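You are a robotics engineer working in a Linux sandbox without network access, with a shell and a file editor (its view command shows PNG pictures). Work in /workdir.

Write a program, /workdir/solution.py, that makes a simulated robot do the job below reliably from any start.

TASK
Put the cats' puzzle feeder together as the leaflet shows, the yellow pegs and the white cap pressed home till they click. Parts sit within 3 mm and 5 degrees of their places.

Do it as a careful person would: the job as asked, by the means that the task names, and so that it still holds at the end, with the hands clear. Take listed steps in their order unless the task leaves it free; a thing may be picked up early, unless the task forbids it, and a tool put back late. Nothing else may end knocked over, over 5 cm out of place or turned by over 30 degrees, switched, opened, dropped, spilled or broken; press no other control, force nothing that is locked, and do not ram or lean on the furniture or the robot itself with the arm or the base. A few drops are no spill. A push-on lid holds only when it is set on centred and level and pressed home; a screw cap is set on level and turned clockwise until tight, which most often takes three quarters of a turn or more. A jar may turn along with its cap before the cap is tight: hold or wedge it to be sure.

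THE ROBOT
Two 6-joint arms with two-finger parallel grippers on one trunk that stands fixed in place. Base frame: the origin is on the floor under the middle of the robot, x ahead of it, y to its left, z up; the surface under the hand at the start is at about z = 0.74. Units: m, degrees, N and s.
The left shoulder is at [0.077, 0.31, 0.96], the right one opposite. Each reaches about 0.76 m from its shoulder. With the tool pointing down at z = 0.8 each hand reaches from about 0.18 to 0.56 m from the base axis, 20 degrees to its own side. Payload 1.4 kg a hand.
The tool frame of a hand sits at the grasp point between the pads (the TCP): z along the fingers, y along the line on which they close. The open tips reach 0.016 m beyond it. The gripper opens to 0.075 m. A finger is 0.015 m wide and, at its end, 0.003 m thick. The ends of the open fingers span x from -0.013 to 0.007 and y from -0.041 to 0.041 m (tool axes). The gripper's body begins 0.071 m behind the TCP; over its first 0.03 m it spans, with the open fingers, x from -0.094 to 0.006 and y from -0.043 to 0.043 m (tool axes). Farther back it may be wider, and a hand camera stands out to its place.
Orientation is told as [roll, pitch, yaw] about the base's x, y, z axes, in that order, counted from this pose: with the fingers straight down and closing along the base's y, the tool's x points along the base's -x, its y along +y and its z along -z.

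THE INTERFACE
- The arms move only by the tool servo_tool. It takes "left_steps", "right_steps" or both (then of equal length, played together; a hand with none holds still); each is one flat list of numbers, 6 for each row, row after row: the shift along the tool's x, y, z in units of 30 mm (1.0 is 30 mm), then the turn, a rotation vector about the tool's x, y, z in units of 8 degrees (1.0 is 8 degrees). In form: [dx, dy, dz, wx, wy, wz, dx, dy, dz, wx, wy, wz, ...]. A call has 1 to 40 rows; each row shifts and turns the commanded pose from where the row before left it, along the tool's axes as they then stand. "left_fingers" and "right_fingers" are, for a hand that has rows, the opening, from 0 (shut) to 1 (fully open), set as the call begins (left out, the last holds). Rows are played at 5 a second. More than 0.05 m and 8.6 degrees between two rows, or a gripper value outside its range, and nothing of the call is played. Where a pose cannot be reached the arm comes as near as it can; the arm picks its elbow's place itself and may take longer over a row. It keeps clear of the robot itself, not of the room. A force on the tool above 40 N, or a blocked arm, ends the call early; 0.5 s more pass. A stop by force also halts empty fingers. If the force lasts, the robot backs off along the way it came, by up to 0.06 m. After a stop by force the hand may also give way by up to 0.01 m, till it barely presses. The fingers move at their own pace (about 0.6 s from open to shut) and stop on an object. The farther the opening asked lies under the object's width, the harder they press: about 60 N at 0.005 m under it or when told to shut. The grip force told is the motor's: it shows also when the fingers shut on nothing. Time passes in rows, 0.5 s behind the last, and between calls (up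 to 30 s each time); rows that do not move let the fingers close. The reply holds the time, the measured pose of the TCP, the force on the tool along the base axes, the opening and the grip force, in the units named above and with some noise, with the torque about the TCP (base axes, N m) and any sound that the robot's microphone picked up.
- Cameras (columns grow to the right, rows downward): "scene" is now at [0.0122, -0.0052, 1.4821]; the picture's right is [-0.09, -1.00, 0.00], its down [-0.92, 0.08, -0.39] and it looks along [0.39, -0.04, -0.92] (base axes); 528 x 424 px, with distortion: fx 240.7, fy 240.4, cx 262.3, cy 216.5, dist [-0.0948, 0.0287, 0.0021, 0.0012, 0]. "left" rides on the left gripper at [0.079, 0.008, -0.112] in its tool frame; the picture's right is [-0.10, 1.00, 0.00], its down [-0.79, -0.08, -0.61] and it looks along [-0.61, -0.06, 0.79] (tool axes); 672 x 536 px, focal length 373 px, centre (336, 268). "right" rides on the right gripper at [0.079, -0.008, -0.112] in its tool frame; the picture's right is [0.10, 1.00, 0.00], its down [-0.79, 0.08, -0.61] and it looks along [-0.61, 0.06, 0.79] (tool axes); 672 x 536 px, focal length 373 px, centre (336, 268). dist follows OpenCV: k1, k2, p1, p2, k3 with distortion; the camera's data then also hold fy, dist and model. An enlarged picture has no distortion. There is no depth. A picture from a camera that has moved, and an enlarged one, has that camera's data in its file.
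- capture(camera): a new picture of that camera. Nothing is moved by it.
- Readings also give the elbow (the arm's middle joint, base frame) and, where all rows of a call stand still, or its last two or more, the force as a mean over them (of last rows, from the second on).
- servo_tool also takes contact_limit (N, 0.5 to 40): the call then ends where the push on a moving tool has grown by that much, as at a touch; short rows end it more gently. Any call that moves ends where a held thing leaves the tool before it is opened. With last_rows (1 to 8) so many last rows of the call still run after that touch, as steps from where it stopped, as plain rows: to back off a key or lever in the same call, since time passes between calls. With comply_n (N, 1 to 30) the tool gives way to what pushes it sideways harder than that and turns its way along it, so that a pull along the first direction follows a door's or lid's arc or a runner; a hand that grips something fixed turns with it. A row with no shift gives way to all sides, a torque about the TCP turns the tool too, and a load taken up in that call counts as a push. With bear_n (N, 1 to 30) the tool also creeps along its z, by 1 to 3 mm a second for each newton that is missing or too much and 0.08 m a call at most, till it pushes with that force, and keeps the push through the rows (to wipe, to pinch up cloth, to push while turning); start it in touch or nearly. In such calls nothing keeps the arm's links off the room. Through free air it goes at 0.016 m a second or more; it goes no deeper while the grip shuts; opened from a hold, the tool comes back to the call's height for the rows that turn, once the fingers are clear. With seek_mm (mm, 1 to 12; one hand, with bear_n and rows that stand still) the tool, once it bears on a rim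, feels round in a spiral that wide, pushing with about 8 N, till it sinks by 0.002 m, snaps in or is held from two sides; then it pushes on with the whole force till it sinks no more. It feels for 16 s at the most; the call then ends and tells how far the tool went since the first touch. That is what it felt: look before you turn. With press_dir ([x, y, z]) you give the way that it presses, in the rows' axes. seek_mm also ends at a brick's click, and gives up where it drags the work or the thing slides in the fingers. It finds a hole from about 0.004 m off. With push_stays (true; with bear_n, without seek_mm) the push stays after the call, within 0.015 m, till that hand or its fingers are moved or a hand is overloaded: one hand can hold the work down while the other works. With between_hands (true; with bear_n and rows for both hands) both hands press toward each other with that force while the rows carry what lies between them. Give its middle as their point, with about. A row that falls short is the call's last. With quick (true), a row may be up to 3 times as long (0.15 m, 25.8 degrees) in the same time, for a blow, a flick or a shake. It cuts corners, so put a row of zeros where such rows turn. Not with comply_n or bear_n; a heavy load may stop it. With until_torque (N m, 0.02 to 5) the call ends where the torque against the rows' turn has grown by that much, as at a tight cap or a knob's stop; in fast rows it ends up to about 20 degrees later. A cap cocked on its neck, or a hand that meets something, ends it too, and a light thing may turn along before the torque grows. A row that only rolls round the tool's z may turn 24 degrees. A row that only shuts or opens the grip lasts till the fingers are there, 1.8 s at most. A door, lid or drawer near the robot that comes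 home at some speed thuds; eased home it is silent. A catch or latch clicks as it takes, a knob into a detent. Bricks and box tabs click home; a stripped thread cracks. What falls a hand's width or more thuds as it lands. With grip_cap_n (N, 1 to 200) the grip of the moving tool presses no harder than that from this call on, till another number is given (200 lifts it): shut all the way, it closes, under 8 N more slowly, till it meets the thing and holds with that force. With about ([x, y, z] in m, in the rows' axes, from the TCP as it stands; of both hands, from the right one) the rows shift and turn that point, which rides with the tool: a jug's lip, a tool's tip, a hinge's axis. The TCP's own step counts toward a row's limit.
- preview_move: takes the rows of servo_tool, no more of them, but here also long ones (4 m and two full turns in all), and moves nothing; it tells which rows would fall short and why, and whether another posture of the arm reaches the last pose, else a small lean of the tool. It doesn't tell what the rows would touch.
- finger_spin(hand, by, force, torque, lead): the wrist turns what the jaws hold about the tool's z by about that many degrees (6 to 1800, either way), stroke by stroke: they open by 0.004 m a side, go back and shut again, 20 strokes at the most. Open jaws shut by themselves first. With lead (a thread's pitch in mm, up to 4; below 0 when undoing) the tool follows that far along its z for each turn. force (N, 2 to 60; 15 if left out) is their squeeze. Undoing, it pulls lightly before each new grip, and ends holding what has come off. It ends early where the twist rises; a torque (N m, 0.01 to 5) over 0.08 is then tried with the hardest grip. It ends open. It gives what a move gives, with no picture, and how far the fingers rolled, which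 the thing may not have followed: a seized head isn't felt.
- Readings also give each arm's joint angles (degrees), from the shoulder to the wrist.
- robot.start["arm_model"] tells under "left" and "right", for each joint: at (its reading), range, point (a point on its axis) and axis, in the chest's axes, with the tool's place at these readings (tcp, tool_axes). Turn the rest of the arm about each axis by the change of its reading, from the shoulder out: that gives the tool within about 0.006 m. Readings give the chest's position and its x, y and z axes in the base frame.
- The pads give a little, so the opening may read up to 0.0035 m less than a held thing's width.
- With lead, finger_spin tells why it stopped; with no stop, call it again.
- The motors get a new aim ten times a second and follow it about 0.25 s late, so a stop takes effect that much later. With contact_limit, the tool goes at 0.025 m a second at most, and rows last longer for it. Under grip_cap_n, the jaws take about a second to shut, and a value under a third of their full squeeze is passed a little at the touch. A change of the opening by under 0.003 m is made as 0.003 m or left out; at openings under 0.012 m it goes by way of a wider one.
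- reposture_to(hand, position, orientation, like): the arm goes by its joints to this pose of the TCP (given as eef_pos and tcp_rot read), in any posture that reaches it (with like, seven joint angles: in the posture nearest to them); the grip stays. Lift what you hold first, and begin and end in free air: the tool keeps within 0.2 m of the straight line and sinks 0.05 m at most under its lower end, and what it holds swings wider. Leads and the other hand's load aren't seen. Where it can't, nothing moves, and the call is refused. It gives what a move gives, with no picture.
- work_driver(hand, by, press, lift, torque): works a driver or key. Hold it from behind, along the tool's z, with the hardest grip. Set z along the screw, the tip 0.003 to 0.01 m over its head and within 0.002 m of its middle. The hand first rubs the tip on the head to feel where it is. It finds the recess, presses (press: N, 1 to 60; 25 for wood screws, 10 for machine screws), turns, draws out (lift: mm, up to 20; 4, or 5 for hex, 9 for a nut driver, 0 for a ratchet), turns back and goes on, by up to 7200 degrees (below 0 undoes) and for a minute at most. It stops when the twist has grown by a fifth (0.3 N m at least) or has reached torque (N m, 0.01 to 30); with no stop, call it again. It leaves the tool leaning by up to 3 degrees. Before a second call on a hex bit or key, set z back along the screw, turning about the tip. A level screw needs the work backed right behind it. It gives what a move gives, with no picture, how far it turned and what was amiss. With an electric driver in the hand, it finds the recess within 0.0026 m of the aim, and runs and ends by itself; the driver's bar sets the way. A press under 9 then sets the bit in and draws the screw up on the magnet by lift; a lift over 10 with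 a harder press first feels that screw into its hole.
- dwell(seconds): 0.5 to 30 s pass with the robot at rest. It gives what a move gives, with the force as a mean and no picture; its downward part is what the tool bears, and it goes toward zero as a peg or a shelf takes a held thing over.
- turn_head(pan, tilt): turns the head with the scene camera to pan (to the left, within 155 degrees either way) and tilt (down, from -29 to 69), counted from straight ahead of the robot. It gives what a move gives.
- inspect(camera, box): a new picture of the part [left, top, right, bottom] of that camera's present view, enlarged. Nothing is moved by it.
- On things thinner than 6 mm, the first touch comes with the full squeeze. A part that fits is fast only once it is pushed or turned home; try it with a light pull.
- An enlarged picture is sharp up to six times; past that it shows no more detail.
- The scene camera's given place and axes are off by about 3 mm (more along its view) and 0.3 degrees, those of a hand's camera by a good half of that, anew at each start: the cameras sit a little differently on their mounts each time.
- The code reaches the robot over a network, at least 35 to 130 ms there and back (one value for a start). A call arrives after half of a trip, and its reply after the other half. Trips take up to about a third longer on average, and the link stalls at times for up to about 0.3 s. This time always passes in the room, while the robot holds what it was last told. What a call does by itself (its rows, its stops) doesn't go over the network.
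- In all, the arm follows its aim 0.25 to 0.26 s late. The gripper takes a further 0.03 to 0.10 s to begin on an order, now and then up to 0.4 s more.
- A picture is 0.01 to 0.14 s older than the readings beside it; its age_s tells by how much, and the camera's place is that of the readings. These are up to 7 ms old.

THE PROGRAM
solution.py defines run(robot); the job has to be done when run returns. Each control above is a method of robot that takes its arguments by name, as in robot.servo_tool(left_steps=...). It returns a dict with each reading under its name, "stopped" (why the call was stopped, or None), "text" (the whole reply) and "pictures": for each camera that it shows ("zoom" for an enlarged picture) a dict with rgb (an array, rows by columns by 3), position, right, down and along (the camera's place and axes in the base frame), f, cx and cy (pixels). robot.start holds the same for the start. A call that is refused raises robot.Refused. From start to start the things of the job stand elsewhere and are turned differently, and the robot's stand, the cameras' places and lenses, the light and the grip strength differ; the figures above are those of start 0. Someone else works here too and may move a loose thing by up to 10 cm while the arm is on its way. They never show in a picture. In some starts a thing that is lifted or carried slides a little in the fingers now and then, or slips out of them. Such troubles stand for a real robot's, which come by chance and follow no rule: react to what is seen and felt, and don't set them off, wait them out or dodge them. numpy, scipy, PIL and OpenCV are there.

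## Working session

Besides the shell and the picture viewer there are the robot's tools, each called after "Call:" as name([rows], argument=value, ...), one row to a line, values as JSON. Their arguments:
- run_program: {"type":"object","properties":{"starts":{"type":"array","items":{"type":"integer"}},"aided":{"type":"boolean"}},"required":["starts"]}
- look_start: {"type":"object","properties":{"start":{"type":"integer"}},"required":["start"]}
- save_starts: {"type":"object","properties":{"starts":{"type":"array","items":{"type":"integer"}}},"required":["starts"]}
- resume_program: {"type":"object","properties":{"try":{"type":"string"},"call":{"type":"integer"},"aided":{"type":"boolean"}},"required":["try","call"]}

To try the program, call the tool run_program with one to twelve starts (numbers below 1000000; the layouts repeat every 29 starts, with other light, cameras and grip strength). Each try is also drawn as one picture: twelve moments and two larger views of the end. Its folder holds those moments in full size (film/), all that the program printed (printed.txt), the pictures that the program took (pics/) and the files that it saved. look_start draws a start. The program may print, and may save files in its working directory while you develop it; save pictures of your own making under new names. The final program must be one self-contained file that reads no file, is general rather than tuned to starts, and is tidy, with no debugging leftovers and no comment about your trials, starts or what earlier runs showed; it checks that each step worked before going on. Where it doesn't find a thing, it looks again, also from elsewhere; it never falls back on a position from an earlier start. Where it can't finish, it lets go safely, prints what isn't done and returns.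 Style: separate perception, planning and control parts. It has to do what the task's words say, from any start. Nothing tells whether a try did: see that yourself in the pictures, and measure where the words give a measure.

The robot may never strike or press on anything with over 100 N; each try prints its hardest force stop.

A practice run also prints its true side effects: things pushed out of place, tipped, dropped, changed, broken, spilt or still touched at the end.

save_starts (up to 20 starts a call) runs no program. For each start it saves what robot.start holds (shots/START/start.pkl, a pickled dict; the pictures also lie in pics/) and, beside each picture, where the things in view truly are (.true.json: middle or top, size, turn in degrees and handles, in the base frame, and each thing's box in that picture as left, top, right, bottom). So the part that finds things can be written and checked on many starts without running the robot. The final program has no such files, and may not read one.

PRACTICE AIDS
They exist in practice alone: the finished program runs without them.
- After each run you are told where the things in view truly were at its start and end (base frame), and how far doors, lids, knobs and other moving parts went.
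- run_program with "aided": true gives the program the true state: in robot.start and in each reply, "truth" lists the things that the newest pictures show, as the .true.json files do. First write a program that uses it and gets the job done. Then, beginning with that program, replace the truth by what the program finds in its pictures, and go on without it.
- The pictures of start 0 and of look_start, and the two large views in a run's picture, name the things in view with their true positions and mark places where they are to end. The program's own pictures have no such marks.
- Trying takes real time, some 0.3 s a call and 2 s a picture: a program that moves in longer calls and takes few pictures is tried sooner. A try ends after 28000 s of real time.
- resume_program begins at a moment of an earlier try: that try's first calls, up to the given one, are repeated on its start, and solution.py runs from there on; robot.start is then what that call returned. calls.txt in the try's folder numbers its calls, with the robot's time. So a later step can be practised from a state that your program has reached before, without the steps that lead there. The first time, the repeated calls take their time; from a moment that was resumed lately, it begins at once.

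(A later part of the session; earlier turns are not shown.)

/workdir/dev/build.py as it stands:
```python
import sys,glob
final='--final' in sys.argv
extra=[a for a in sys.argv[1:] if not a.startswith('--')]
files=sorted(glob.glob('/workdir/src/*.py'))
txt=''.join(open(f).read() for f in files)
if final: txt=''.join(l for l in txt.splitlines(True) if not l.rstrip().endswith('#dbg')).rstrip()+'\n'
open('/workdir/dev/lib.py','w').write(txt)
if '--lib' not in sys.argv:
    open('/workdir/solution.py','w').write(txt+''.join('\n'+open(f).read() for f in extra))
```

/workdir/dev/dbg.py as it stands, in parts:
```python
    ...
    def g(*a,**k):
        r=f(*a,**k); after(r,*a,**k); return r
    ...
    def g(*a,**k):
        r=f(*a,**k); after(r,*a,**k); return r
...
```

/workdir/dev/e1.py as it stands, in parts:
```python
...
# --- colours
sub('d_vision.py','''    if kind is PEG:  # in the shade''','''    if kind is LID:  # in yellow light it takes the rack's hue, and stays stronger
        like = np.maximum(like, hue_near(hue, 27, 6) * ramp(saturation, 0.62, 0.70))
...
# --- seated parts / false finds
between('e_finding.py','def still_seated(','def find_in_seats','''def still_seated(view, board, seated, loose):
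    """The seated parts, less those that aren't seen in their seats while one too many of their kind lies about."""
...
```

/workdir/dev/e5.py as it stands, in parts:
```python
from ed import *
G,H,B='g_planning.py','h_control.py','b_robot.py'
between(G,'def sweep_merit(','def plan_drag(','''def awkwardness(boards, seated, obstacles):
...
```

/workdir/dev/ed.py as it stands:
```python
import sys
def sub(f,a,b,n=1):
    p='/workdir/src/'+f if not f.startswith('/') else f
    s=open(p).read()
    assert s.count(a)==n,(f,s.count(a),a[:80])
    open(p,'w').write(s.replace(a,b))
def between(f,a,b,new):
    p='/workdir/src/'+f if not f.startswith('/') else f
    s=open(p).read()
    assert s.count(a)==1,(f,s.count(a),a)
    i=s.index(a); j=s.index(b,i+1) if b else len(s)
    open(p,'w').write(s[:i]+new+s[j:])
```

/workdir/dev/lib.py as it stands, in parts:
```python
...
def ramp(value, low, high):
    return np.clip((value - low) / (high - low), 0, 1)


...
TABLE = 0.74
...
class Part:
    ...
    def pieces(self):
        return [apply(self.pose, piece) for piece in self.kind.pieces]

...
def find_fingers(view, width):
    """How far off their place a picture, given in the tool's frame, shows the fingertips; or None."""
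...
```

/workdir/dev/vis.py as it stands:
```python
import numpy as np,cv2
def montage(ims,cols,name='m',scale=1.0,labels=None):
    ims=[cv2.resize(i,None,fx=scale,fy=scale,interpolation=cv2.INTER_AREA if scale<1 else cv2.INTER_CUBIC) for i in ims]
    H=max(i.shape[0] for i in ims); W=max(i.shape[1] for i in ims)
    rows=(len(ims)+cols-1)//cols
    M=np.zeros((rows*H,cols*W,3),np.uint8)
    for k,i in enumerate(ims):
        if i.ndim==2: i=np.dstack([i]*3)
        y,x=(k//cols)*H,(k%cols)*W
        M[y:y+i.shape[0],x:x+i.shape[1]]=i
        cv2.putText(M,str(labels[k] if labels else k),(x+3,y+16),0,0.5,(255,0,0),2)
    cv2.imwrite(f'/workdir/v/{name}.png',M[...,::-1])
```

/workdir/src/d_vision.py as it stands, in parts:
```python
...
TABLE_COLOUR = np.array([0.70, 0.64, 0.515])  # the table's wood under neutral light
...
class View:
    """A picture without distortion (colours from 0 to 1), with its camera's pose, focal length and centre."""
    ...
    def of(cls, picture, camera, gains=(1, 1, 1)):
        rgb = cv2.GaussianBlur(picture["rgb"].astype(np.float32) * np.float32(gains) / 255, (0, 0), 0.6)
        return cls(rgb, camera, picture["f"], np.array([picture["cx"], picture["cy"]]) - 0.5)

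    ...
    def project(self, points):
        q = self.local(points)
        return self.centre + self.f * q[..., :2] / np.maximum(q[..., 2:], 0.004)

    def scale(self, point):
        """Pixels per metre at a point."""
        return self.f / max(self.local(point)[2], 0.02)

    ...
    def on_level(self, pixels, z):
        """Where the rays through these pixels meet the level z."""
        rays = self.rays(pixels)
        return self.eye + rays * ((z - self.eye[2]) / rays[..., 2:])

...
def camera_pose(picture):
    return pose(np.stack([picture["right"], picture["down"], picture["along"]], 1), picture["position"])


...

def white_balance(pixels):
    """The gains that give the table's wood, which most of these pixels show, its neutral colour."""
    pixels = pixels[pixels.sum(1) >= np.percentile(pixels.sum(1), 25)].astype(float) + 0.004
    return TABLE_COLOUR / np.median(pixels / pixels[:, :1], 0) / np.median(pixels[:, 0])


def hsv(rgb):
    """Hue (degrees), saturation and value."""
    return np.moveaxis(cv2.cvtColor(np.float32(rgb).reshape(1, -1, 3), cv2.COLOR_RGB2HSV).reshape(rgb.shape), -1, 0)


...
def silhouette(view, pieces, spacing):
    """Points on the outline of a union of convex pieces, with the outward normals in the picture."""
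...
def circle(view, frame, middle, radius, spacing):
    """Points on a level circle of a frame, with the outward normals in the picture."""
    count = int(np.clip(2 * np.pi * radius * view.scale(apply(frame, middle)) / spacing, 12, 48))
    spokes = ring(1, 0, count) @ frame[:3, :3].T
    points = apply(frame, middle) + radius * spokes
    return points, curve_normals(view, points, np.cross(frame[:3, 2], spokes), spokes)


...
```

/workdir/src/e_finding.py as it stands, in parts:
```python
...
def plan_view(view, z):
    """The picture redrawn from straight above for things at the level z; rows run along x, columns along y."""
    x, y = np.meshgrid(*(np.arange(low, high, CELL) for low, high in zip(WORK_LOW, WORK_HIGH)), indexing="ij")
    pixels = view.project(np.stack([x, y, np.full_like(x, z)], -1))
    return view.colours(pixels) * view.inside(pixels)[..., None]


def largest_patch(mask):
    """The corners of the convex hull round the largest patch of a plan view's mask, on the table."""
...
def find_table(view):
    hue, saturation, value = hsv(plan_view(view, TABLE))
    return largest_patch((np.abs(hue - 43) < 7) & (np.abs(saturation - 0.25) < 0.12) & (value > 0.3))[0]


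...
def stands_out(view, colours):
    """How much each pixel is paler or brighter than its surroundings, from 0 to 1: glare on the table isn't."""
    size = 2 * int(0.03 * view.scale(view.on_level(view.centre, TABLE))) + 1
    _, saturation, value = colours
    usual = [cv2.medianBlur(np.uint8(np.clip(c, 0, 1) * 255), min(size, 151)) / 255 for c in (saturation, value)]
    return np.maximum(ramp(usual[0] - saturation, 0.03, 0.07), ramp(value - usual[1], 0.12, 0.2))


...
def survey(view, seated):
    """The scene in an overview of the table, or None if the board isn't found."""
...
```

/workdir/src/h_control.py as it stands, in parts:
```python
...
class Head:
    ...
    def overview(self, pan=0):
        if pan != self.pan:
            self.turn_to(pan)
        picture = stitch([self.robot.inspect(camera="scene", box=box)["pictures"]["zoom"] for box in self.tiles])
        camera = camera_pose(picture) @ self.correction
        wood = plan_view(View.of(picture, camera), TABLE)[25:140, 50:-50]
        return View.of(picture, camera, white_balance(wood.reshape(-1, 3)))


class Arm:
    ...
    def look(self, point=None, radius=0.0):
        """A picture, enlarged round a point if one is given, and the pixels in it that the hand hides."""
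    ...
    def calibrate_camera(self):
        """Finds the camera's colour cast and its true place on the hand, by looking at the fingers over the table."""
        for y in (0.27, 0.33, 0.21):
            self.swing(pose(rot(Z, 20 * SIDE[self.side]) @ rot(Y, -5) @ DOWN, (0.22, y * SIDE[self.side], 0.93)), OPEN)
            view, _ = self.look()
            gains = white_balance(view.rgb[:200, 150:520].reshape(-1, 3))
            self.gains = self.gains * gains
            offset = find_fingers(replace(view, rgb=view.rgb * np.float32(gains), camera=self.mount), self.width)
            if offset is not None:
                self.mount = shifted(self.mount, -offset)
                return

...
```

Call:
run_program(starts=[1055,1027,1047,1015,1020,1018,1052,1025,23,1031], aided=true)

```text
start 1055: the program ran to its end; ended at 39 s after 31 calls; force stops 0; side effects: none; picture: runs/030_start1055/film.png
truly, at the start (base frame, m): puzzle board middle [0.599, -0.142, 0.773], turned -70.0 degrees; treat cup middle [0.468, 0.132, 0.762], turned -161.0 degrees; cup lid middle [0.466, 0.255, 0.76], turned -124.0 degrees; treat cup middle [0.58, 0.185, 0.764], turned -90.0 degrees; cup lid middle [0.58, 0.267, 0.76], turned -90.0 degrees; treat cup middle [0.663, 0.185, 0.764], turned -90.0 degrees; cup lid middle [0.676, 0.318, 0.758], turned -47.0 degrees; paw tunnel middle [0.697, -0.53, 0.767], turned -146.0 degrees; paddle spinner middle [0.565, -0.47, 0.76], turned -45.0 degrees; puzzle peg middle [0.41, -0.389, 0.747], turned 166.0 degrees; puzzle peg middle [0.466, -0.531, 0.752], turned -158.0 degrees; axle cap middle [0.485, -0.47, 0.755], turned 0.0 degrees; cup board middle [0.58, 0.225, 0.743], turned -90.0 degrees
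truly, at the end (base frame, m): puzzle board middle [0.599, -0.142, 0.773], turned -70.0 degrees; treat cup middle [0.468, 0.132, 0.762], turned -161.0 degrees; cup lid middle [0.466, 0.255, 0.76], turned -124.0 degrees; treat cup middle [0.58, 0.185, 0.764], turned -90.0 degrees; cup lid middle [0.58, 0.267, 0.76], turned -90.0 degrees; treat cup middle [0.663, 0.185, 0.764], turned -90.0 degrees; cup lid middle [0.676, 0.318, 0.758], turned -47.0 degrees; paw tunnel middle [0.697, -0.53, 0.767], turned -146.0 degrees; paddle spinner middle [0.565, -0.47, 0.76], turned -45.0 degrees; puzzle peg middle [0.41, -0.389, 0.747], turned 166.0 degrees; puzzle peg middle [0.466, -0.531, 0.752], turned -158.0 degrees; puzzle peg middle [0.577, -0.357, 0.753], turned -96.0 degrees; puzzle peg middle [0.528, -0.322, 0.748], turned 110.0 degrees; axle cap middle [0.485, -0.47, 0.755], turned 0.0 degrees

start 1027: the program ran to its end; ended at 36 s after 31 calls; force stops 0; side effects: none; picture: runs/030_start1027/film.png
truly, at the start (base frame, m): puzzle board middle [0.437, -0.086, 0.773], turned -172.0 degrees; treat cup middle [0.46, 0.262, 0.764], turned 177.0 degrees; cup lid middle [0.334, 0.253, 0.754], turned -114.0 degrees; treat cup middle [0.576, 0.229, 0.764], turned -80.0 degrees; cup lid middle [0.483, 0.407, 0.754], turned -159.0 degrees; treat cup middle [0.605, 0.415, 0.758], turned 55.0 degrees; cup lid middle [0.56, 0.318, 0.76], turned 105.0 degrees; paw tunnel middle [0.563, -0.406, 0.773], turned -86.0 degrees; paddle spinner middle [0.454, -0.469, 0.76], turned 108.0 degrees; puzzle peg middle [0.436, -0.374, 0.753], turned -150.0 degrees; puzzle peg middle [0.563, -0.258, 0.747], turned 72.0 degrees; puzzle peg middle [0.685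, -0.332, 0.747], turned -13.0 degrees; puzzle peg middle [0.54, -0.518, 0.748], turned 58.0 degrees; axle cap middle [0.345, -0.423, 0.749], turned 86.0 degrees; cup board middle [0.53, 0.275, 0.743], turned -90.0 degrees; spinner board middle [0.531, -0.385, 0.75], turned -93.0 degrees
truly, at the end (base frame, m): puzzle board middle [0.437, -0.086, 0.773], turned -172.0 degrees; treat cup middle [0.46, 0.262, 0.764], turned 177.0 degrees; cup lid middle [0.334, 0.253, 0.754], turned -114.0 degrees; treat cup middle [0.576, 0.229, 0.764], turned -80.0 degrees; cup lid middle [0.483, 0.407, 0.754], turned -159.0 degrees; treat cup middle [0.605, 0.415, 0.758], turned 55.0 degrees; cup lid middle [0.56, 0.318, 0.76], turned 105.0 degrees; paw tunnel middle [0.563, -0.406, 0.773], turned -86.0 degrees; paddle spinner middle [0.454, -0.469, 0.76], turned 108.0 degrees; puzzle peg middle [0.436, -0.374, 0.753], turned -150.0 degrees; puzzle peg middle [0.563, -0.258, 0.747], turned 72.0 degrees; puzzle peg middle [0.685, -0.332, 0.747], turned -13.0 degrees; puzzle peg middle [0.54, -0.518, 0.748], turned 58.0 degrees; axle cap middle [0.345, -0.423, 0.749], turned 86.0 degrees

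start 1047: the program ran to its end; ended at 37 s after 31 calls; force stops 0; side effects: none; picture: runs/030_start1047/film.png
truly, at the start (base frame, m): puzzle board middle [0.434, 0.001, 0.773], turned -66.0 degrees; treat cup middle [0.457, 0.268, 0.764], turned -33.0 degrees; cup lid middle [0.349, 0.322, 0.754], turned 110.0 degrees; treat cup middle [0.53, 0.285, 0.764], turned -90.0 degrees; cup lid middle [0.501, 0.362, 0.76], turned 71.0 degrees; treat cup middle [0.613, 0.285, 0.764], turned -90.0 degrees; cup lid middle [0.6, 0.411, 0.759], turned 24.0 degrees; paw tunnel middle [0.614, -0.417, 0.773], turned -82.0 degrees; paddle spinner middle [0.485, -0.405, 0.76], turned -172.0 degrees; puzzle peg middle [0.388, -0.25, 0.747], turned -156.0 degrees; puzzle peg middle [0.5, -0.283, 0.777], turned 0.0 degrees; puzzle peg middle [0.558, -0.392, 0.753], turned 153.0 degrees; puzzle peg middle [0.579, -0.308, 0.753], turned 80.0 degrees; axle cap middle [0.283, -0.367, 0.749], turned 23.0 degrees; cup board middle [0.53, 0.325, 0.743], turned -90.0 degrees; spinner board middle [0.53, -0.335, 0.75], turned -90.0 degrees
truly, at the end (base frame, m): puzzle board middle [0.434, 0.001, 0.773], turned -66.0 degrees; treat cup middle [0.457, 0.268, 0.764], turned -33.0 degrees; cup lid middle [0.349, 0.322, 0.754], turned 110.0 degrees; treat cup middle [0.53, 0.285, 0.764], turned -90.0 degrees; cup lid middle [0.501, 0.362, 0.76], turned 71.0 degrees; treat cup middle [0.613, 0.285, 0.764], turned -90.0 degrees; cup lid middle [0.6, 0.411, 0.759], turned 24.0 degrees; paw tunnel middle [0.614, -0.417, 0.773], turned -82.0 degrees; paddle spinner middle [0.485, -0.405, 0.76], turned -172.0 degrees; puzzle peg middle [0.388, -0.25, 0.747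], turned -156.0 degrees; puzzle peg middle [0.5, -0.283, 0.777], turned 0.0 degrees; puzzle peg middle [0.558, -0.392, 0.753], turned 153.0 degrees; puzzle peg middle [0.579, -0.308, 0.753], turned 80.0 degrees; axle cap middle [0.283, -0.367, 0.749], turned 23.0 degrees

start 1015: the program ran to its end; ended at 37 s after 31 calls; force stops 0; side effects: none; picture: runs/030_start1015/film.png
truly, at the start (base frame, m): puzzle board middle [0.49, -0.049, 0.773], turned -135.0 degrees; treat cup middle [0.461, 0.209, 0.764], turned -170.0 degrees; cup lid middle [0.286, 0.275, 0.754], turned -71.0 degrees; treat cup middle [0.443, 0.411, 0.758], turned 97.0 degrees; cup lid middle [0.53, 0.317, 0.76], turned -90.0 degrees; treat cup middle [0.561, 0.416, 0.758], turned 158.0 degrees; cup lid middle [0.55, 0.248, 0.76], turned -10.0 degrees; paw tunnel middle [0.61, -0.42, 0.777], turned -90.0 degrees; paddle spinner middle [0.48, -0.457, 0.76], turned -135.0 degrees; puzzle peg middle [0.348, -0.347, 0.747], turned -165.0 degrees; puzzle peg middle [0.662, -0.327, 0.752], turned -74.0 degrees; puzzle peg middle [0.555, -0.393, 0.754], turned 95.0 degrees; puzzle peg middle [0.66, -0.359, 0.753], turned 56.0 degrees; axle cap middle [0.363, -0.426, 0.749], turned -146.0 degrees; spinner board middle [0.53, -0.385, 0.75], turned -90.0 degrees; cup board middle [0.53, 0.275, 0.743], turned -90.0 degrees
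truly, at the end (base frame, m): puzzle board middle [0.49, -0.049, 0.773], turned -135.0 degrees; treat cup middle [0.461, 0.209, 0.764], turned -170.0 degrees; cup lid middle [0.286, 0.275, 0.754], turned -71.0 degrees; treat cup middle [0.443, 0.411, 0.758], turned 97.0 degrees; cup lid middle [0.53, 0.317, 0.76], turned -90.0 degrees; treat cup middle [0.561, 0.416, 0.758], turned 158.0 degrees; cup lid middle [0.55, 0.248, 0.76], turned -10.0 degrees; paw tunnel middle [0.61, -0.42, 0.777], turned -90.0 degrees; paddle spinner middle [0.48, -0.457, 0.76], turned -135.0 degrees; puzzle peg middle [0.348, -0.347, 0.747], turned -165.0 degrees; puzzle peg middle [0.662, -0.327, 0.752], turned -74.0 degrees; puzzle peg middle [0.555, -0.393, 0.754], turned 95.0 degrees; puzzle peg middle [0.66, -0.359, 0.753], turned 56.0 degrees; axle cap middle [0.363, -0.426, 0.749], turned -146.0 degrees

start 1020: the program ran to its end; ended at 36 s after 31 calls; force stops 0; side effects: none; picture: runs/030_start1020/film.png
truly, at the start (base frame, m): puzzle board middle [0.536, 0.019, 0.773], turned -99.0 degrees; treat cup middle [0.32, 0.299, 0.758], turned 16.0 degrees; cup lid middle [0.329, 0.385, 0.754], turned -2.0 degrees; treat cup middle [0.525, 0.517, 0.758], turned 157.0 degrees; cup lid middle [0.531, 0.376, 0.76], turned 165.0 degrees; treat cup middle [0.613, 0.335, 0.764], turned -90.0 degrees; cup lid middle [0.624, 0.508, 0.754], turned -123.0 degrees; paw tunnel middle [0.648, -0.384, 0.767], turned -174.0 degrees; paddle spinner middle [0.515, -0.32, 0.76], turned -45.0 degrees; puzzle peg middle [0.382, -0.211, 0.749], turned -87.0 degrees; puzzle peg middle [0.585, -0.209, 0.753], turned -86.0 degrees; puzzle peg middle [0.526,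 -0.16, 0.748], turned -75.0 degrees; puzzle peg middle [0.394, -0.354, 0.751], turned -128.0 degrees; axle cap middle [0.292, -0.307, 0.749], turned -160.0 degrees; spinner board middle [0.53, -0.285, 0.75], turned -90.0 degrees; cup board middle [0.53, 0.375, 0.743], turned -90.0 degrees
truly, at the end (base frame, m): puzzle board middle [0.536, 0.019, 0.773], turned -99.0 degrees; treat cup middle [0.32, 0.299, 0.758], turned 16.0 degrees; cup lid middle [0.329, 0.385, 0.754], turned -2.0 degrees; treat cup middle [0.525, 0.517, 0.758], turned 157.0 degrees; cup lid middle [0.531, 0.376, 0.76], turned 165.0 degrees; treat cup middle [0.613, 0.335, 0.764], turned -90.0 degrees; cup lid middle [0.624, 0.508, 0.754], turned -123.0 degrees; paw tunnel middle [0.648, -0.384, 0.767], turned -174.0 degrees; paddle spinner middle [0.515, -0.32, 0.76], turned -45.0 degrees; puzzle peg middle [0.382, -0.211, 0.749], turned -87.0 degrees; puzzle peg middle [0.585, -0.209, 0.753], turned -86.0 degrees; puzzle peg middle [0.526, -0.16, 0.748], turned -75.0 degrees; puzzle peg middle [0.394, -0.354, 0.751], turned -128.0 degrees; axle cap middle [0.292, -0.307, 0.749], turned -160.0 degrees

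start 1018: the program ran to its end; ended at 38 s after 31 calls; force stops 0; side effects: none; picture: runs/030_start1018/film.png
truly, at the start (base frame, m): puzzle board middle [0.434, 0.001, 0.773], turned -66.0 degrees; treat cup middle [0.457, 0.268, 0.764], turned -33.0 degrees; cup lid middle [0.349, 0.322, 0.754], turned 110.0 degrees; treat cup middle [0.53, 0.285, 0.764], turned -90.0 degrees; cup lid middle [0.501, 0.362, 0.76], turned 71.0 degrees; treat cup middle [0.613, 0.285, 0.764], turned -90.0 degrees; cup lid middle [0.6, 0.411, 0.759], turned 24.0 degrees; paw tunnel middle [0.614, -0.417, 0.773], turned -82.0 degrees; paddle spinner middle [0.485, -0.405, 0.76], turned -172.0 degrees; puzzle peg middle [0.388, -0.25, 0.747], turned -156.0 degrees; puzzle peg middle [0.5, -0.283, 0.777], turned 0.0 degrees; puzzle peg middle [0.558, -0.392, 0.753], turned 153.0 degrees; axle cap middle [0.283, -0.367, 0.749], turned 23.0 degrees; spinner board middle [0.53, -0.335, 0.75], turned -90.0 degrees; cup board middle [0.53, 0.325, 0.743], turned -90.0 degrees
truly, at the end (base frame, m): puzzle board middle [0.434, 0.001, 0.773], turned -66.0 degrees; treat cup middle [0.457, 0.268, 0.764], turned -33.0 degrees; cup lid middle [0.349, 0.322, 0.754], turned 110.0 degrees; treat cup middle [0.53, 0.285, 0.764], turned -90.0 degrees; cup lid middle [0.501, 0.362, 0.76], turned 71.0 degrees; treat cup middle [0.613, 0.285, 0.764], turned -90.0 degrees; cup lid middle [0.6, 0.411, 0.759], turned 24.0 degrees; paw tunnel middle [0.614, -0.417, 0.773], turned -82.0 degrees; paddle spinner middle [0.485, -0.405, 0.76], turned -172.0 degrees; puzzle peg middle [0.388, -0.25, 0.747], turned -156.0 degrees; puzzle peg middle [0.5, -0.283, 0.777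], turned 0.0 degrees; puzzle peg middle [0.558, -0.392, 0.753], turned 153.0 degrees; puzzle peg middle [0.579, -0.308, 0.753], turned 80.0 degrees; axle cap middle [0.283, -0.367, 0.749], turned 23.0 degrees

start 1052: the program ran to its end; ended at 40 s after 31 calls; force stops 0; side effects: none; picture: runs/030_start1052/film.png
truly, at the start (base frame, m): puzzle board middle [0.448, -0.028, 0.773], turned -64.0 degrees; treat cup middle [0.455, 0.322, 0.764], turned -72.0 degrees; cup lid middle [0.329, 0.362, 0.754], turned -18.0 degrees; treat cup middle [0.471, 0.472, 0.758], turned 55.0 degrees; cup lid middle [0.54, 0.336, 0.76], turned -75.0 degrees; treat cup middle [0.618, 0.328, 0.764], turned 154.0 degrees; paw tunnel middle [0.61, -0.37, 0.777], turned -90.0 degrees; paddle spinner middle [0.518, -0.382, 0.76], turned 20.0 degrees; puzzle peg middle [0.446, -0.332, 0.753], turned 126.0 degrees; puzzle peg middle [0.625, -0.204, 0.748], turned -102.0 degrees; puzzle peg middle [0.575, -0.314, 0.753], turned -110.0 degrees; puzzle peg middle [0.581, -0.223, 0.748], turned -116.0 degrees; axle cap middle [0.435, -0.37, 0.755], turned 0.0 degrees; cup board middle [0.53, 0.325, 0.743], turned -90.0 degrees; spinner board middle [0.53, -0.335, 0.75], turned -90.0 degrees
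truly, at the end (base frame, m): puzzle board middle [0.448, -0.028, 0.773], turned -64.0 degrees; treat cup middle [0.455, 0.322, 0.764], turned -72.0 degrees; cup lid middle [0.329, 0.362, 0.754], turned -18.0 degrees; treat cup middle [0.471, 0.472, 0.758], turned 55.0 degrees; cup lid middle [0.54, 0.336, 0.76], turned -75.0 degrees; treat cup middle [0.618, 0.328, 0.764], turned 154.0 degrees; cup lid middle [0.626, 0.42, 0.758], turned 166.0 degrees; paw tunnel middle [0.61, -0.37, 0.777], turned -90.0 degrees; paddle spinner middle [0.518, -0.382, 0.76], turned 20.0 degrees; puzzle peg middle [0.446, -0.332, 0.753], turned 126.0 degrees; puzzle peg middle [0.625, -0.204, 0.748], turned -102.0 degrees; puzzle peg middle [0.575, -0.314, 0.753], turned -110.0 degrees; puzzle peg middle [0.581, -0.223, 0.748], turned -116.0 degrees; axle cap middle [0.435, -0.37, 0.755], turned 0.0 degrees

start 1025: the program ran to its end; ended at 39 s after 31 calls; force stops 0; side effects: none; picture: runs/030_start1025/film.png
truly, at the start (base frame, m): puzzle board middle [0.481, -0.133, 0.773], turned 161.0 degrees; treat cup middle [0.474, 0.162, 0.764], turned -100.0 degrees; cup lid middle [0.35, 0.215, 0.754], turned -43.0 degrees; treat cup middle [0.58, 0.185, 0.764], turned -90.0 degrees; cup lid middle [0.539, 0.358, 0.754], turned -31.0 degrees; treat cup middle [0.663, 0.185, 0.764], turned -90.0 degrees; cup lid middle [0.574, 0.265, 0.76], turned -7.0 degrees; paw tunnel middle [0.705, -0.561, 0.768], turned -153.0 degrees; paddle spinner middle [0.565, -0.47, 0.76], turned -45.0 degrees; puzzle peg middle [0.416, -0.387, 0.747], turned -154.0 degrees; puzzle peg middle [0.691, -0.41, 0.753], turned 94.0 degrees; puzzle peg middle [0.644,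 -0.414, 0.765], turned -179.0 degrees; puzzle peg middle [0.722, -0.365, 0.747], turned 6.0 degrees; axle cap middle [0.417, -0.477, 0.749], turned -139.0 degrees; spinner board middle [0.58, -0.435, 0.75], turned -90.0 degrees; cup board middle [0.58, 0.225, 0.743], turned -90.0 degrees
truly, at the end (base frame, m): puzzle board middle [0.481, -0.133, 0.773], turned 161.0 degrees; treat cup middle [0.474, 0.162, 0.764], turned -100.0 degrees; cup lid middle [0.35, 0.215, 0.754], turned -43.0 degrees; treat cup middle [0.58, 0.185, 0.764], turned -90.0 degrees; cup lid middle [0.539, 0.358, 0.754], turned -31.0 degrees; treat cup middle [0.663, 0.185, 0.764], turned -90.0 degrees; cup lid middle [0.574, 0.265, 0.76], turned -7.0 degrees; paw tunnel middle [0.705, -0.561, 0.768], turned -153.0 degrees; paddle spinner middle [0.565, -0.47, 0.76], turned -45.0 degrees; puzzle peg middle [0.416, -0.387, 0.747], turned -154.0 degrees; puzzle peg middle [0.691, -0.41, 0.753], turned 94.0 degrees; puzzle peg middle [0.644, -0.414, 0.765], turned -179.0 degrees; puzzle peg middle [0.722, -0.365, 0.747], turned 6.0 degrees; axle cap middle [0.417, -0.477, 0.749], turned -139.0 degrees

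start 23: the program ran to its end; ended at 38 s after 31 calls; force stops 0; side effects: none; picture: runs/030_start23/film.png
truly, at the start (base frame, m): puzzle board middle [0.473, -0.167, 0.773], turned 158.0 degrees; treat cup middle [0.464, 0.237, 0.764], turned 26.0 degrees; cup lid middle [0.306, 0.317, 0.754], turned 139.0 degrees; treat cup middle [0.539, 0.267, 0.764], turned 20.0 degrees; cup lid middle [0.462, 0.35, 0.754], turned -130.0 degrees; treat cup middle [0.574, 0.356, 0.758], turned -164.0 degrees; cup lid middle [0.618, 0.221, 0.76], turned -58.0 degrees; paw tunnel middle [0.61, -0.47, 0.777], turned -90.0 degrees; paddle spinner middle [0.5, -0.456, 0.76], turned -81.0 degrees; puzzle peg middle [0.416, -0.361, 0.754], turned -51.0 degrees; puzzle peg middle [0.395, -0.499, 0.752], turned -106.0 degrees; puzzle peg middle [0.619, -0.355, 0.753], turned -97.0 degrees; puzzle peg middle [0.609, -0.416, 0.753], turned -108.0 degrees; axle cap middle [0.29, -0.449, 0.749], turned -31.0 degrees; cup board middle [0.53, 0.225, 0.743], turned -90.0 degrees; spinner board middle [0.53, -0.435, 0.75], turned -90.0 degrees
truly, at the end (base frame, m): puzzle board middle [0.473, -0.167, 0.773], turned 158.0 degrees; treat cup middle [0.464, 0.237, 0.764], turned 26.0 degrees; cup lid middle [0.306, 0.317, 0.754], turned 139.0 degrees; treat cup middle [0.539, 0.267, 0.764], turned 20.0 degrees; cup lid middle [0.462, 0.35, 0.754], turned -130.0 degrees; treat cup middle [0.574, 0.356, 0.758], turned -164.0 degrees; cup lid middle [0.618, 0.221, 0.76], turned -58.0 degrees; paw tunnel middle [0.61, -0.47, 0.777], turned -90.0 degrees; paddle spinner middle [0.5, -0.456, 0.76], turned -81.0 degrees; puzzle peg middle [0.416, -0.361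, 0.754], turned -51.0 degrees; puzzle peg middle [0.395, -0.499, 0.752], turned -106.0 degrees; puzzle peg middle [0.619, -0.355, 0.753], turned -97.0 degrees; puzzle peg middle [0.609, -0.416, 0.753], turned -108.0 degrees; axle cap middle [0.29, -0.449, 0.749], turned -31.0 degrees

start 1031: the program ran to its end; ended at 38 s after 31 calls; force stops 0; side effects: none; picture: runs/030_start1031/film.png
truly, at the start (base frame, m): puzzle board middle [0.468, 0.069, 0.773], turned 10.0 degrees; treat cup middle [0.354, 0.287, 0.758], turned -146.0 degrees; cup lid middle [0.303, 0.427, 0.754], turned -167.0 degrees; treat cup middle [0.485, 0.398, 0.764], turned 8.0 degrees; cup lid middle [0.46, 0.514, 0.754], turned 105.0 degrees; treat cup middle [0.613, 0.335, 0.764], turned -90.0 degrees; paw tunnel middle [0.657, -0.194, 0.77], turned -4.0 degrees; paddle spinner middle [0.508, -0.349, 0.76], turned -120.0 degrees; puzzle peg middle [0.342, -0.235, 0.747], turned 104.0 degrees; puzzle peg middle [0.604, -0.171, 0.747], turned -120.0 degrees; puzzle peg middle [0.652, -0.366, 0.753], turned 93.0 degrees; puzzle peg middle [0.495, -0.175, 0.748], turned -94.0 degrees; axle cap middle [0.323, -0.312, 0.749], turned 167.0 degrees; cup board middle [0.53, 0.375, 0.743], turned -90.0 degrees; spinner board middle [0.53, -0.285, 0.75], turned -90.0 degrees
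truly, at the end (base frame, m): puzzle board middle [0.468, 0.069, 0.773], turned 10.0 degrees; treat cup middle [0.354, 0.287, 0.758], turned -146.0 degrees; cup lid middle [0.303, 0.427, 0.754], turned -167.0 degrees; treat cup middle [0.485, 0.398, 0.764], turned 8.0 degrees; cup lid middle [0.46, 0.514, 0.754], turned 105.0 degrees; treat cup middle [0.613, 0.335, 0.764], turned -90.0 degrees; cup lid middle [0.587, 0.414, 0.76], turned 36.0 degrees; paw tunnel middle [0.657, -0.194, 0.77], turned -4.0 degrees; paddle spinner middle [0.508, -0.349, 0.76], turned -120.0 degrees; puzzle peg middle [0.342, -0.235, 0.747], turned 104.0 degrees; puzzle peg middle [0.604, -0.171, 0.747], turned -120.0 degrees; puzzle peg middle [0.652, -0.366, 0.753], turned 93.0 degrees; puzzle peg middle [0.495, -0.175, 0.748], turned -94.0 degrees; axle cap middle [0.323, -0.312, 0.749], turned 167.0 degrees
```

```bash
cd /workdir/dev && cat > ex.py <<'E'
from lk import *
np.set_printoptions(precision=2,suppress=True,linewidth=200)
def load(s):
    d=pickle.load(open(glob.glob(f'/workdir/runs/0[3-9]*_start{s}/expo.pkl')[0],'rb'))
    for k,p in d.items():
        if k!='truth': p['rgb']=cv2.imdecode(p['rgb'],1)
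    return d
SS=[1055, 1027, 1047, 1015, 1020, 1018, 1052, 1025, 23, 1031]
if __name__=='__main__':
    ims=[load(s)['over']['rgb'][120:800,420:2000] for s in SS[:6]]
    montage(ims,2,scale=.6,labels=SS)
    ims=[];lab=[]
    for s in (1027,1055,1015,1020):
        d=load(s)
        for k in ('left0','left1','left2','left3','right1','right3'): ims.append(d[k]['rgb']); lab.append(f'{s} {k}')
    montage(ims,6,'m2',scale=.45,labels=lab)
E
python3 ex.py
```

```text
(no output)
```

View /workdir/v/m.png

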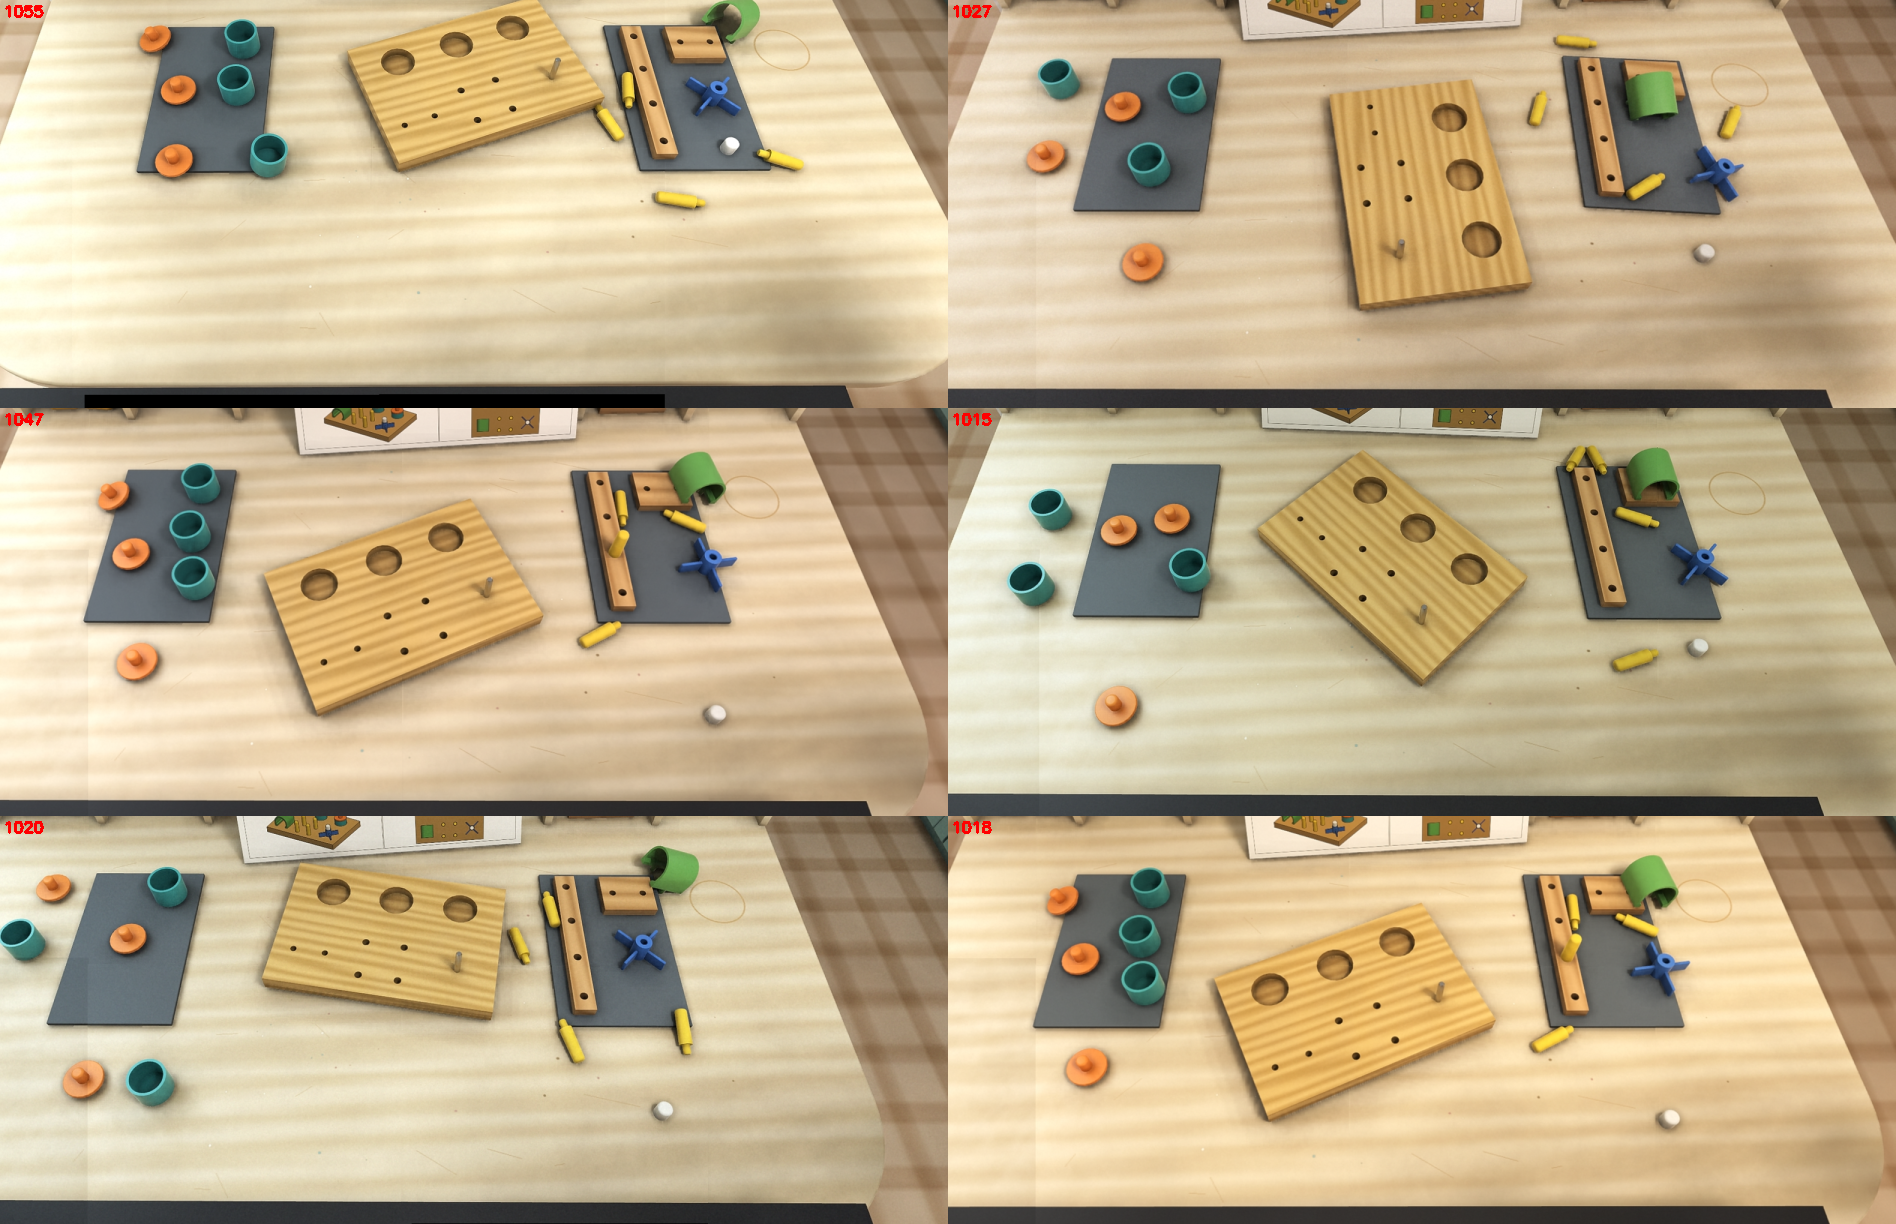

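View /workdir/v/m2.png

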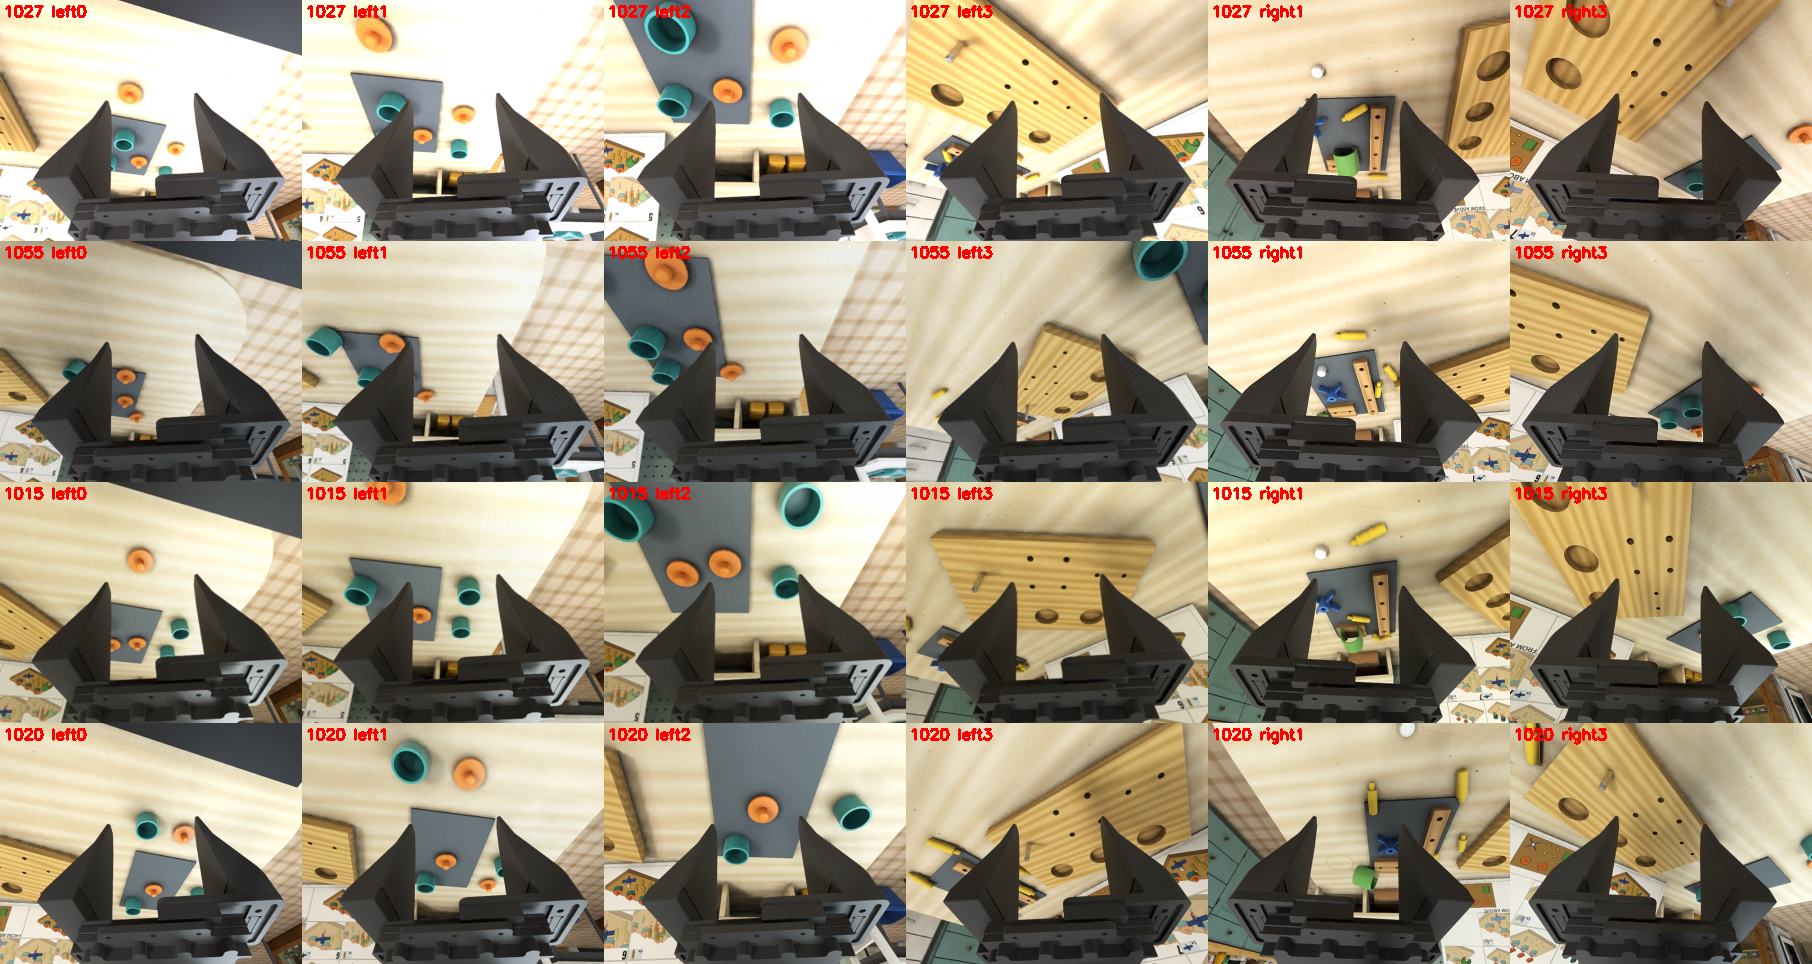

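```bash
cd /workdir && cp -r src src_bak_030 && grep -n "white_balance\|\.table\b" src/*.py | cut -c1-170 && cd dev && cat > e31.py <<'E'
from ed import *
between('d_vision.py','def white_balance(pixels):','def hsv(rgb):','''def white_balance(view):
    """The gains that give the table's wood, which most of the view shows, its neutral colour."""
    ground, pixels = view.ground(TABLE)[::3, ::3], view.rgb[::3, ::3]
    _, saturation, value = hsv(pixels)
    wood = (np.abs(ground[..., :2] - (0.4, 0)) < (0.18, 0.5)).all(-1) & (np.abs(saturation - 0.25) < 0.19)
    wood &= value > 0.7 * np.percentile(value[wood], 75)
    pixels = pixels[wood & (value <= max(0.97, np.percentile(value[wood], 3)))]  # burnt-out pixels have lost their tint
    return TABLE_COLOUR / np.median(pixels / pixels[:, :1], 0) / np.median(pixels[:, 0])


def surroundings(view, values, radius):
    """The median of a picture's values (0 to 1) within about that many metres of each pixel."""
    size = 2 * int(radius * view.scale(view.on_level(view.centre, TABLE))) + 1
    return cv2.medianBlur(np.uint8(np.clip(values, 0, 1) * 255), min(size, 151)) / np.float32(255)


def without_glare(view, burnt):
    """Gives small things their colour back where glare washes out the table round them; burnt is the highest red."""
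    red, _, blue = np.moveaxis(view.rgb, -1, 0)
    around = surroundings(view, blue, 0.04)
    veil = np.maximum(around - TABLE_COLOUR[2], 0) * ramp(around - blue, 0.09, 0.15) * ramp(red / burnt, 0.88, 0.98)
    return replace(view, rgb=view.rgb - np.float32(veil[..., None] * (0, 1, 1)))


''')
sub('e_finding.py','''    size = 2 * int(0.03 * view.scale(view.on_level(view.centre, TABLE))) + 1
    _, saturation, value = colours
    usual = [cv2.medianBlur(np.uint8(np.clip(c, 0, 1) * 255), min(size, 151)) / 255 for c in (saturation, value)]
    return np.maximum(ramp(usual[0] - saturation, 0.03, 0.07), ramp(value - usual[1], 0.12, 0.2))
''','''    _, saturation, value = colours
    return np.maximum(ramp(surroundings(view, saturation, 0.03) - saturation, 0.03, 0.07),
                      ramp(value - surroundings(view, value, 0.03), 0.12, 0.2))
''')
sub('e_finding.py','''    return largest_patch((np.abs(hue - 43) < 7) & (np.abs(saturation - 0.25) < 0.12) & (value > 0.3))[0]
''','''    wood = (np.abs(hue - 43) < 7) & (np.abs(saturation - 0.25) < 0.12) & (value > 0.3)
    glare = (value > 0.95 * TABLE_COLOUR[0]) & ((saturation < 0.13) | ((hue > 40) & (saturation < 0.3)))
    return largest_patch(wood | glare)[0]
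''')
sub('h_control.py','''        wood = plan_view(View.of(picture, camera), TABLE)[25:140, 50:-50]
        return View.of(picture, camera, white_balance(wood.reshape(-1, 3)))
''','''        gains = white_balance(View.of(picture, camera))
        return without_glare(View.of(picture, camera, gains), gains[0])
''')
sub('h_control.py','''            view, _ = self.look()
            gains = white_balance(view.rgb[:200, 150:520].reshape(-1, 3))
            self.gains = self.gains * gains
            offset = find_fingers(replace(view, rgb=view.rgb * np.float32(gains), camera=self.mount), self.width)
''','''            self.gains = np.ones(3)
            view, _ = self.look()
            self.gains = white_balance(view)
            offset = find_fingers(replace(view, rgb=view.rgb * np.float32(self.gains), camera=self.mount), self.width)
''')
E
python3 e31.py && cd .. && python3 dev/build.py dev/dbg.py && cd dev && cat > ex2.py <<'E'
from ex import *
def oldwb(pixels):
    pixels = pixels[pixels.sum(1) >= np.percentile(pixels.sum(1), 25)].astype(float) + 0.004
    return TABLE_COLOUR / np.median(pixels / pixels[:, :1], 0) / np.median(pixels[:, 0])
ims=[]
for s in SS:
    d=load(s); p=d['over']; raw=View.of(p,camera_pose(p)); g=white_balance(raw); go=oldwb(plan_view(raw,TABLE)[25:140, 50:-50].reshape(-1,3))
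    o=[s,'head',g,g/go]
    for side in('left','right'):
        p=d[side+'0']; r=View.of(p,camera_pose(p)); gh=white_balance(r); p=d[side+'3']; r3=View.of(p,camera_pose(p)); g3=white_balance(r3)
        o+=[side,gh/oldwb(r.rgb[:200,150:520].reshape(-1,3)),gh/g3/(gh/g3)[0]]
    print(*o)
    v=without_glare(View.of(d['over'],raw.camera,g),g[0]); sc=survey(v,[])
    print('   ',dict(Counter(p.kind.name for p in sc.loose)),'min score',[(p.kind.name,round(p.score,2)) for p in sc.loose if p.score<.8],'table',sc.table.min(0)[:2],sc.table.max(0)[:2],len(sc.trays),len(sc.walls))
    im=np.uint8(np.clip(v.rgb*300,0,255)); cv2.polylines(im,[np.int32(v.project(sc.table))],True,(0,0,255),2)
    for pcs in [p.pieces() for p in sc.loose]:
        for p in v.project(silhouette(v,pcs,5)[0]): cv2.circle(im,tuple(np.int32(np.clip(p,-9,9999))),1,(255,0,0),-1)
    if s in (23,1015,1055,1020): ims.append(im[80:,250:])
montage(ims,2,scale=.5)
E
python3 ex2.py
```

```text
src/d_vision.py:102:def white_balance(pixels):
src/e_finding.py:370:        for side in ConvexHull(self.table[:, :2]).equations:
src/g_planning.py:449:        inland = [cv2.pointPolygonTest(np.float32(self.scene.table[:, :2]), spot[:2], True) for spot in spots.tolist()]
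src/g_planning.py:603:        merits += sweep_merit(boards, obstacles, scene.table[:, 0].min() + 0.02)
src/h_control.py:40:        return View.of(picture, camera, white_balance(wood.reshape(-1, 3)))
src/h_control.py:207:            gains = white_balance(view.rgb[:200, 150:520].reshape(-1, 3))
1055 head [0.77 0.76 0.74] [1.02 1.03 1.04] left [1.08 1.09 1.12] [1.   1.   0.99] right [1.06 1.06 1.07] [1. 1. 1.]
    {'cup': 3, 'lid': 3, 'tunnel': 1, 'peg': 4, 'spinner': 1} min score [] table [ 0.18 -0.72] [0.86 0.72] 4 2
1027 head [0.82 0.84 0.82] [1.   0.99 0.98] left [1.12 1.27 1.57] [1.   1.02 1.05] right [0.98 0.98 0.98] [1.   0.99 1.  ]
    {'cup': 3, 'lid': 3, 'tunnel': 1, 'peg': 4, 'spinner': 1, 'cap': 1} min score [('peg', np.float64(0.76))] table [ 0.16 -0.67] [0.86 0.56] 4 2
1047 head [0.79 0.81 0.78] [1.01 1.01 1.  ] left [1.02 1.02 1.03] [1.   0.97 0.94] right [1.08 1.08 1.09] [1.   0.99 0.96]
    {'cup': 3, 'lid': 3, 'tunnel': 1, 'peg': 4, 'spinner': 1, 'cap': 1} min score [('peg', np.float64(0.79)), ('peg', np.float64(0.79))] table [ 0.16 -0.69] [0.86 0.68] 4 2
1015 head [0.87 0.83 0.81] [0.98 0.97 0.95] left [1.04 1.05 1.08] [1.   0.98 0.94] right [1.03 1.03 1.03] [1.   1.02 1.07]
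    {'cup': 3, 'lid': 3, 'tunnel': 1, 'peg': 4, 'spinner': 1, 'cap': 1} min score [('peg', np.float64(0.79))] table [ 0.16 -0.66] [0.86 0.55] 4 2
1020 head [0.8  0.77 0.73] [0.99 0.98 0.97] left [1.01 1.02 1.03] [1.   0.99 0.96] right [1.01 1.02 1.02] [1.   1.01 1.03]
    {'cup': 3, 'lid': 3, 'tunnel': 1, 'peg': 4, 'spinner': 1, 'cap': 1} min score [('peg', np.float64(0.79))] table [ 0.16 -0.56] [0.86 0.65] 4 2
1018 head [0.76 0.78 0.81] [1.02 1.02 1.02] left [1.02 1.03 1.04] [1.   0.99 0.96] right [1.07 1.08 1.08] [1.   1.01 1.01]
    {'cup': 3, 'lid': 3, 'tunnel': 1, 'peg': 4, 'spinner': 1, 'cap': 1} min score [('peg', np.float64(0.79)), ('peg', np.float64(0.78))] table [ 0.16 -0.62] [0.86 0.6 ] 4 2
1052 head [0.77 0.75 0.74] [1.01 1.01 1.  ] left [1.01 1.01 1.02] [1.   0.98 0.96] right [1.13 1.17 1.2 ] [1. 1. 1.]
    {'cup': 3, 'lid': 3, 'tunnel': 1, 'peg': 4, 'spinner': 1, 'cap': 1} min score [('peg', np.float64(0.77))] table [ 0.16 -0.62] [0.86 0.6 ] 4 2
1025 head [0.76 0.82 0.9 ] [1.02 1.02 1.03] left [1.01 1.01 1.03] [1.   0.99 0.97] right [1.01 1.01 1.02] [1. 1. 1.]
    {'cup': 3, 'lid': 3, 'tunnel': 1, 'peg': 4, 'spinner': 1} min score [('peg', np.float64(0.75))] table [ 0.19 -0.72] [0.86 0.5 ] 4 2
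23 head [0.78 0.79 0.77] [1.09 1.12 1.16] left [1.03 1.05 1.07] [1.   0.98 0.94] right [1.09 1.11 1.12] [1.   1.02 1.06]
    {'cup': 3, 'lid': 3, 'tunnel': 1, 'peg': 4, 'spinner': 1} min score [] table [ 0.16 -0.72] [0.86 0.58] 4 2
1031 head [1.19 1.24 1.33] [1.   0.99 0.98] left [1.01 1.01 1.01] [1.   0.99 0.98] right [1.07 1.09 1.11] [1.   1.01 1.02]
    {'cup': 3, 'lid': 3, 'tunnel': 1, 'peg': 4, 'spinner': 1, 'cap': 1} min score [('peg', np.float64(0.73))] table [ 0.16 -0.58] [0.86 0.64] 4 2
```

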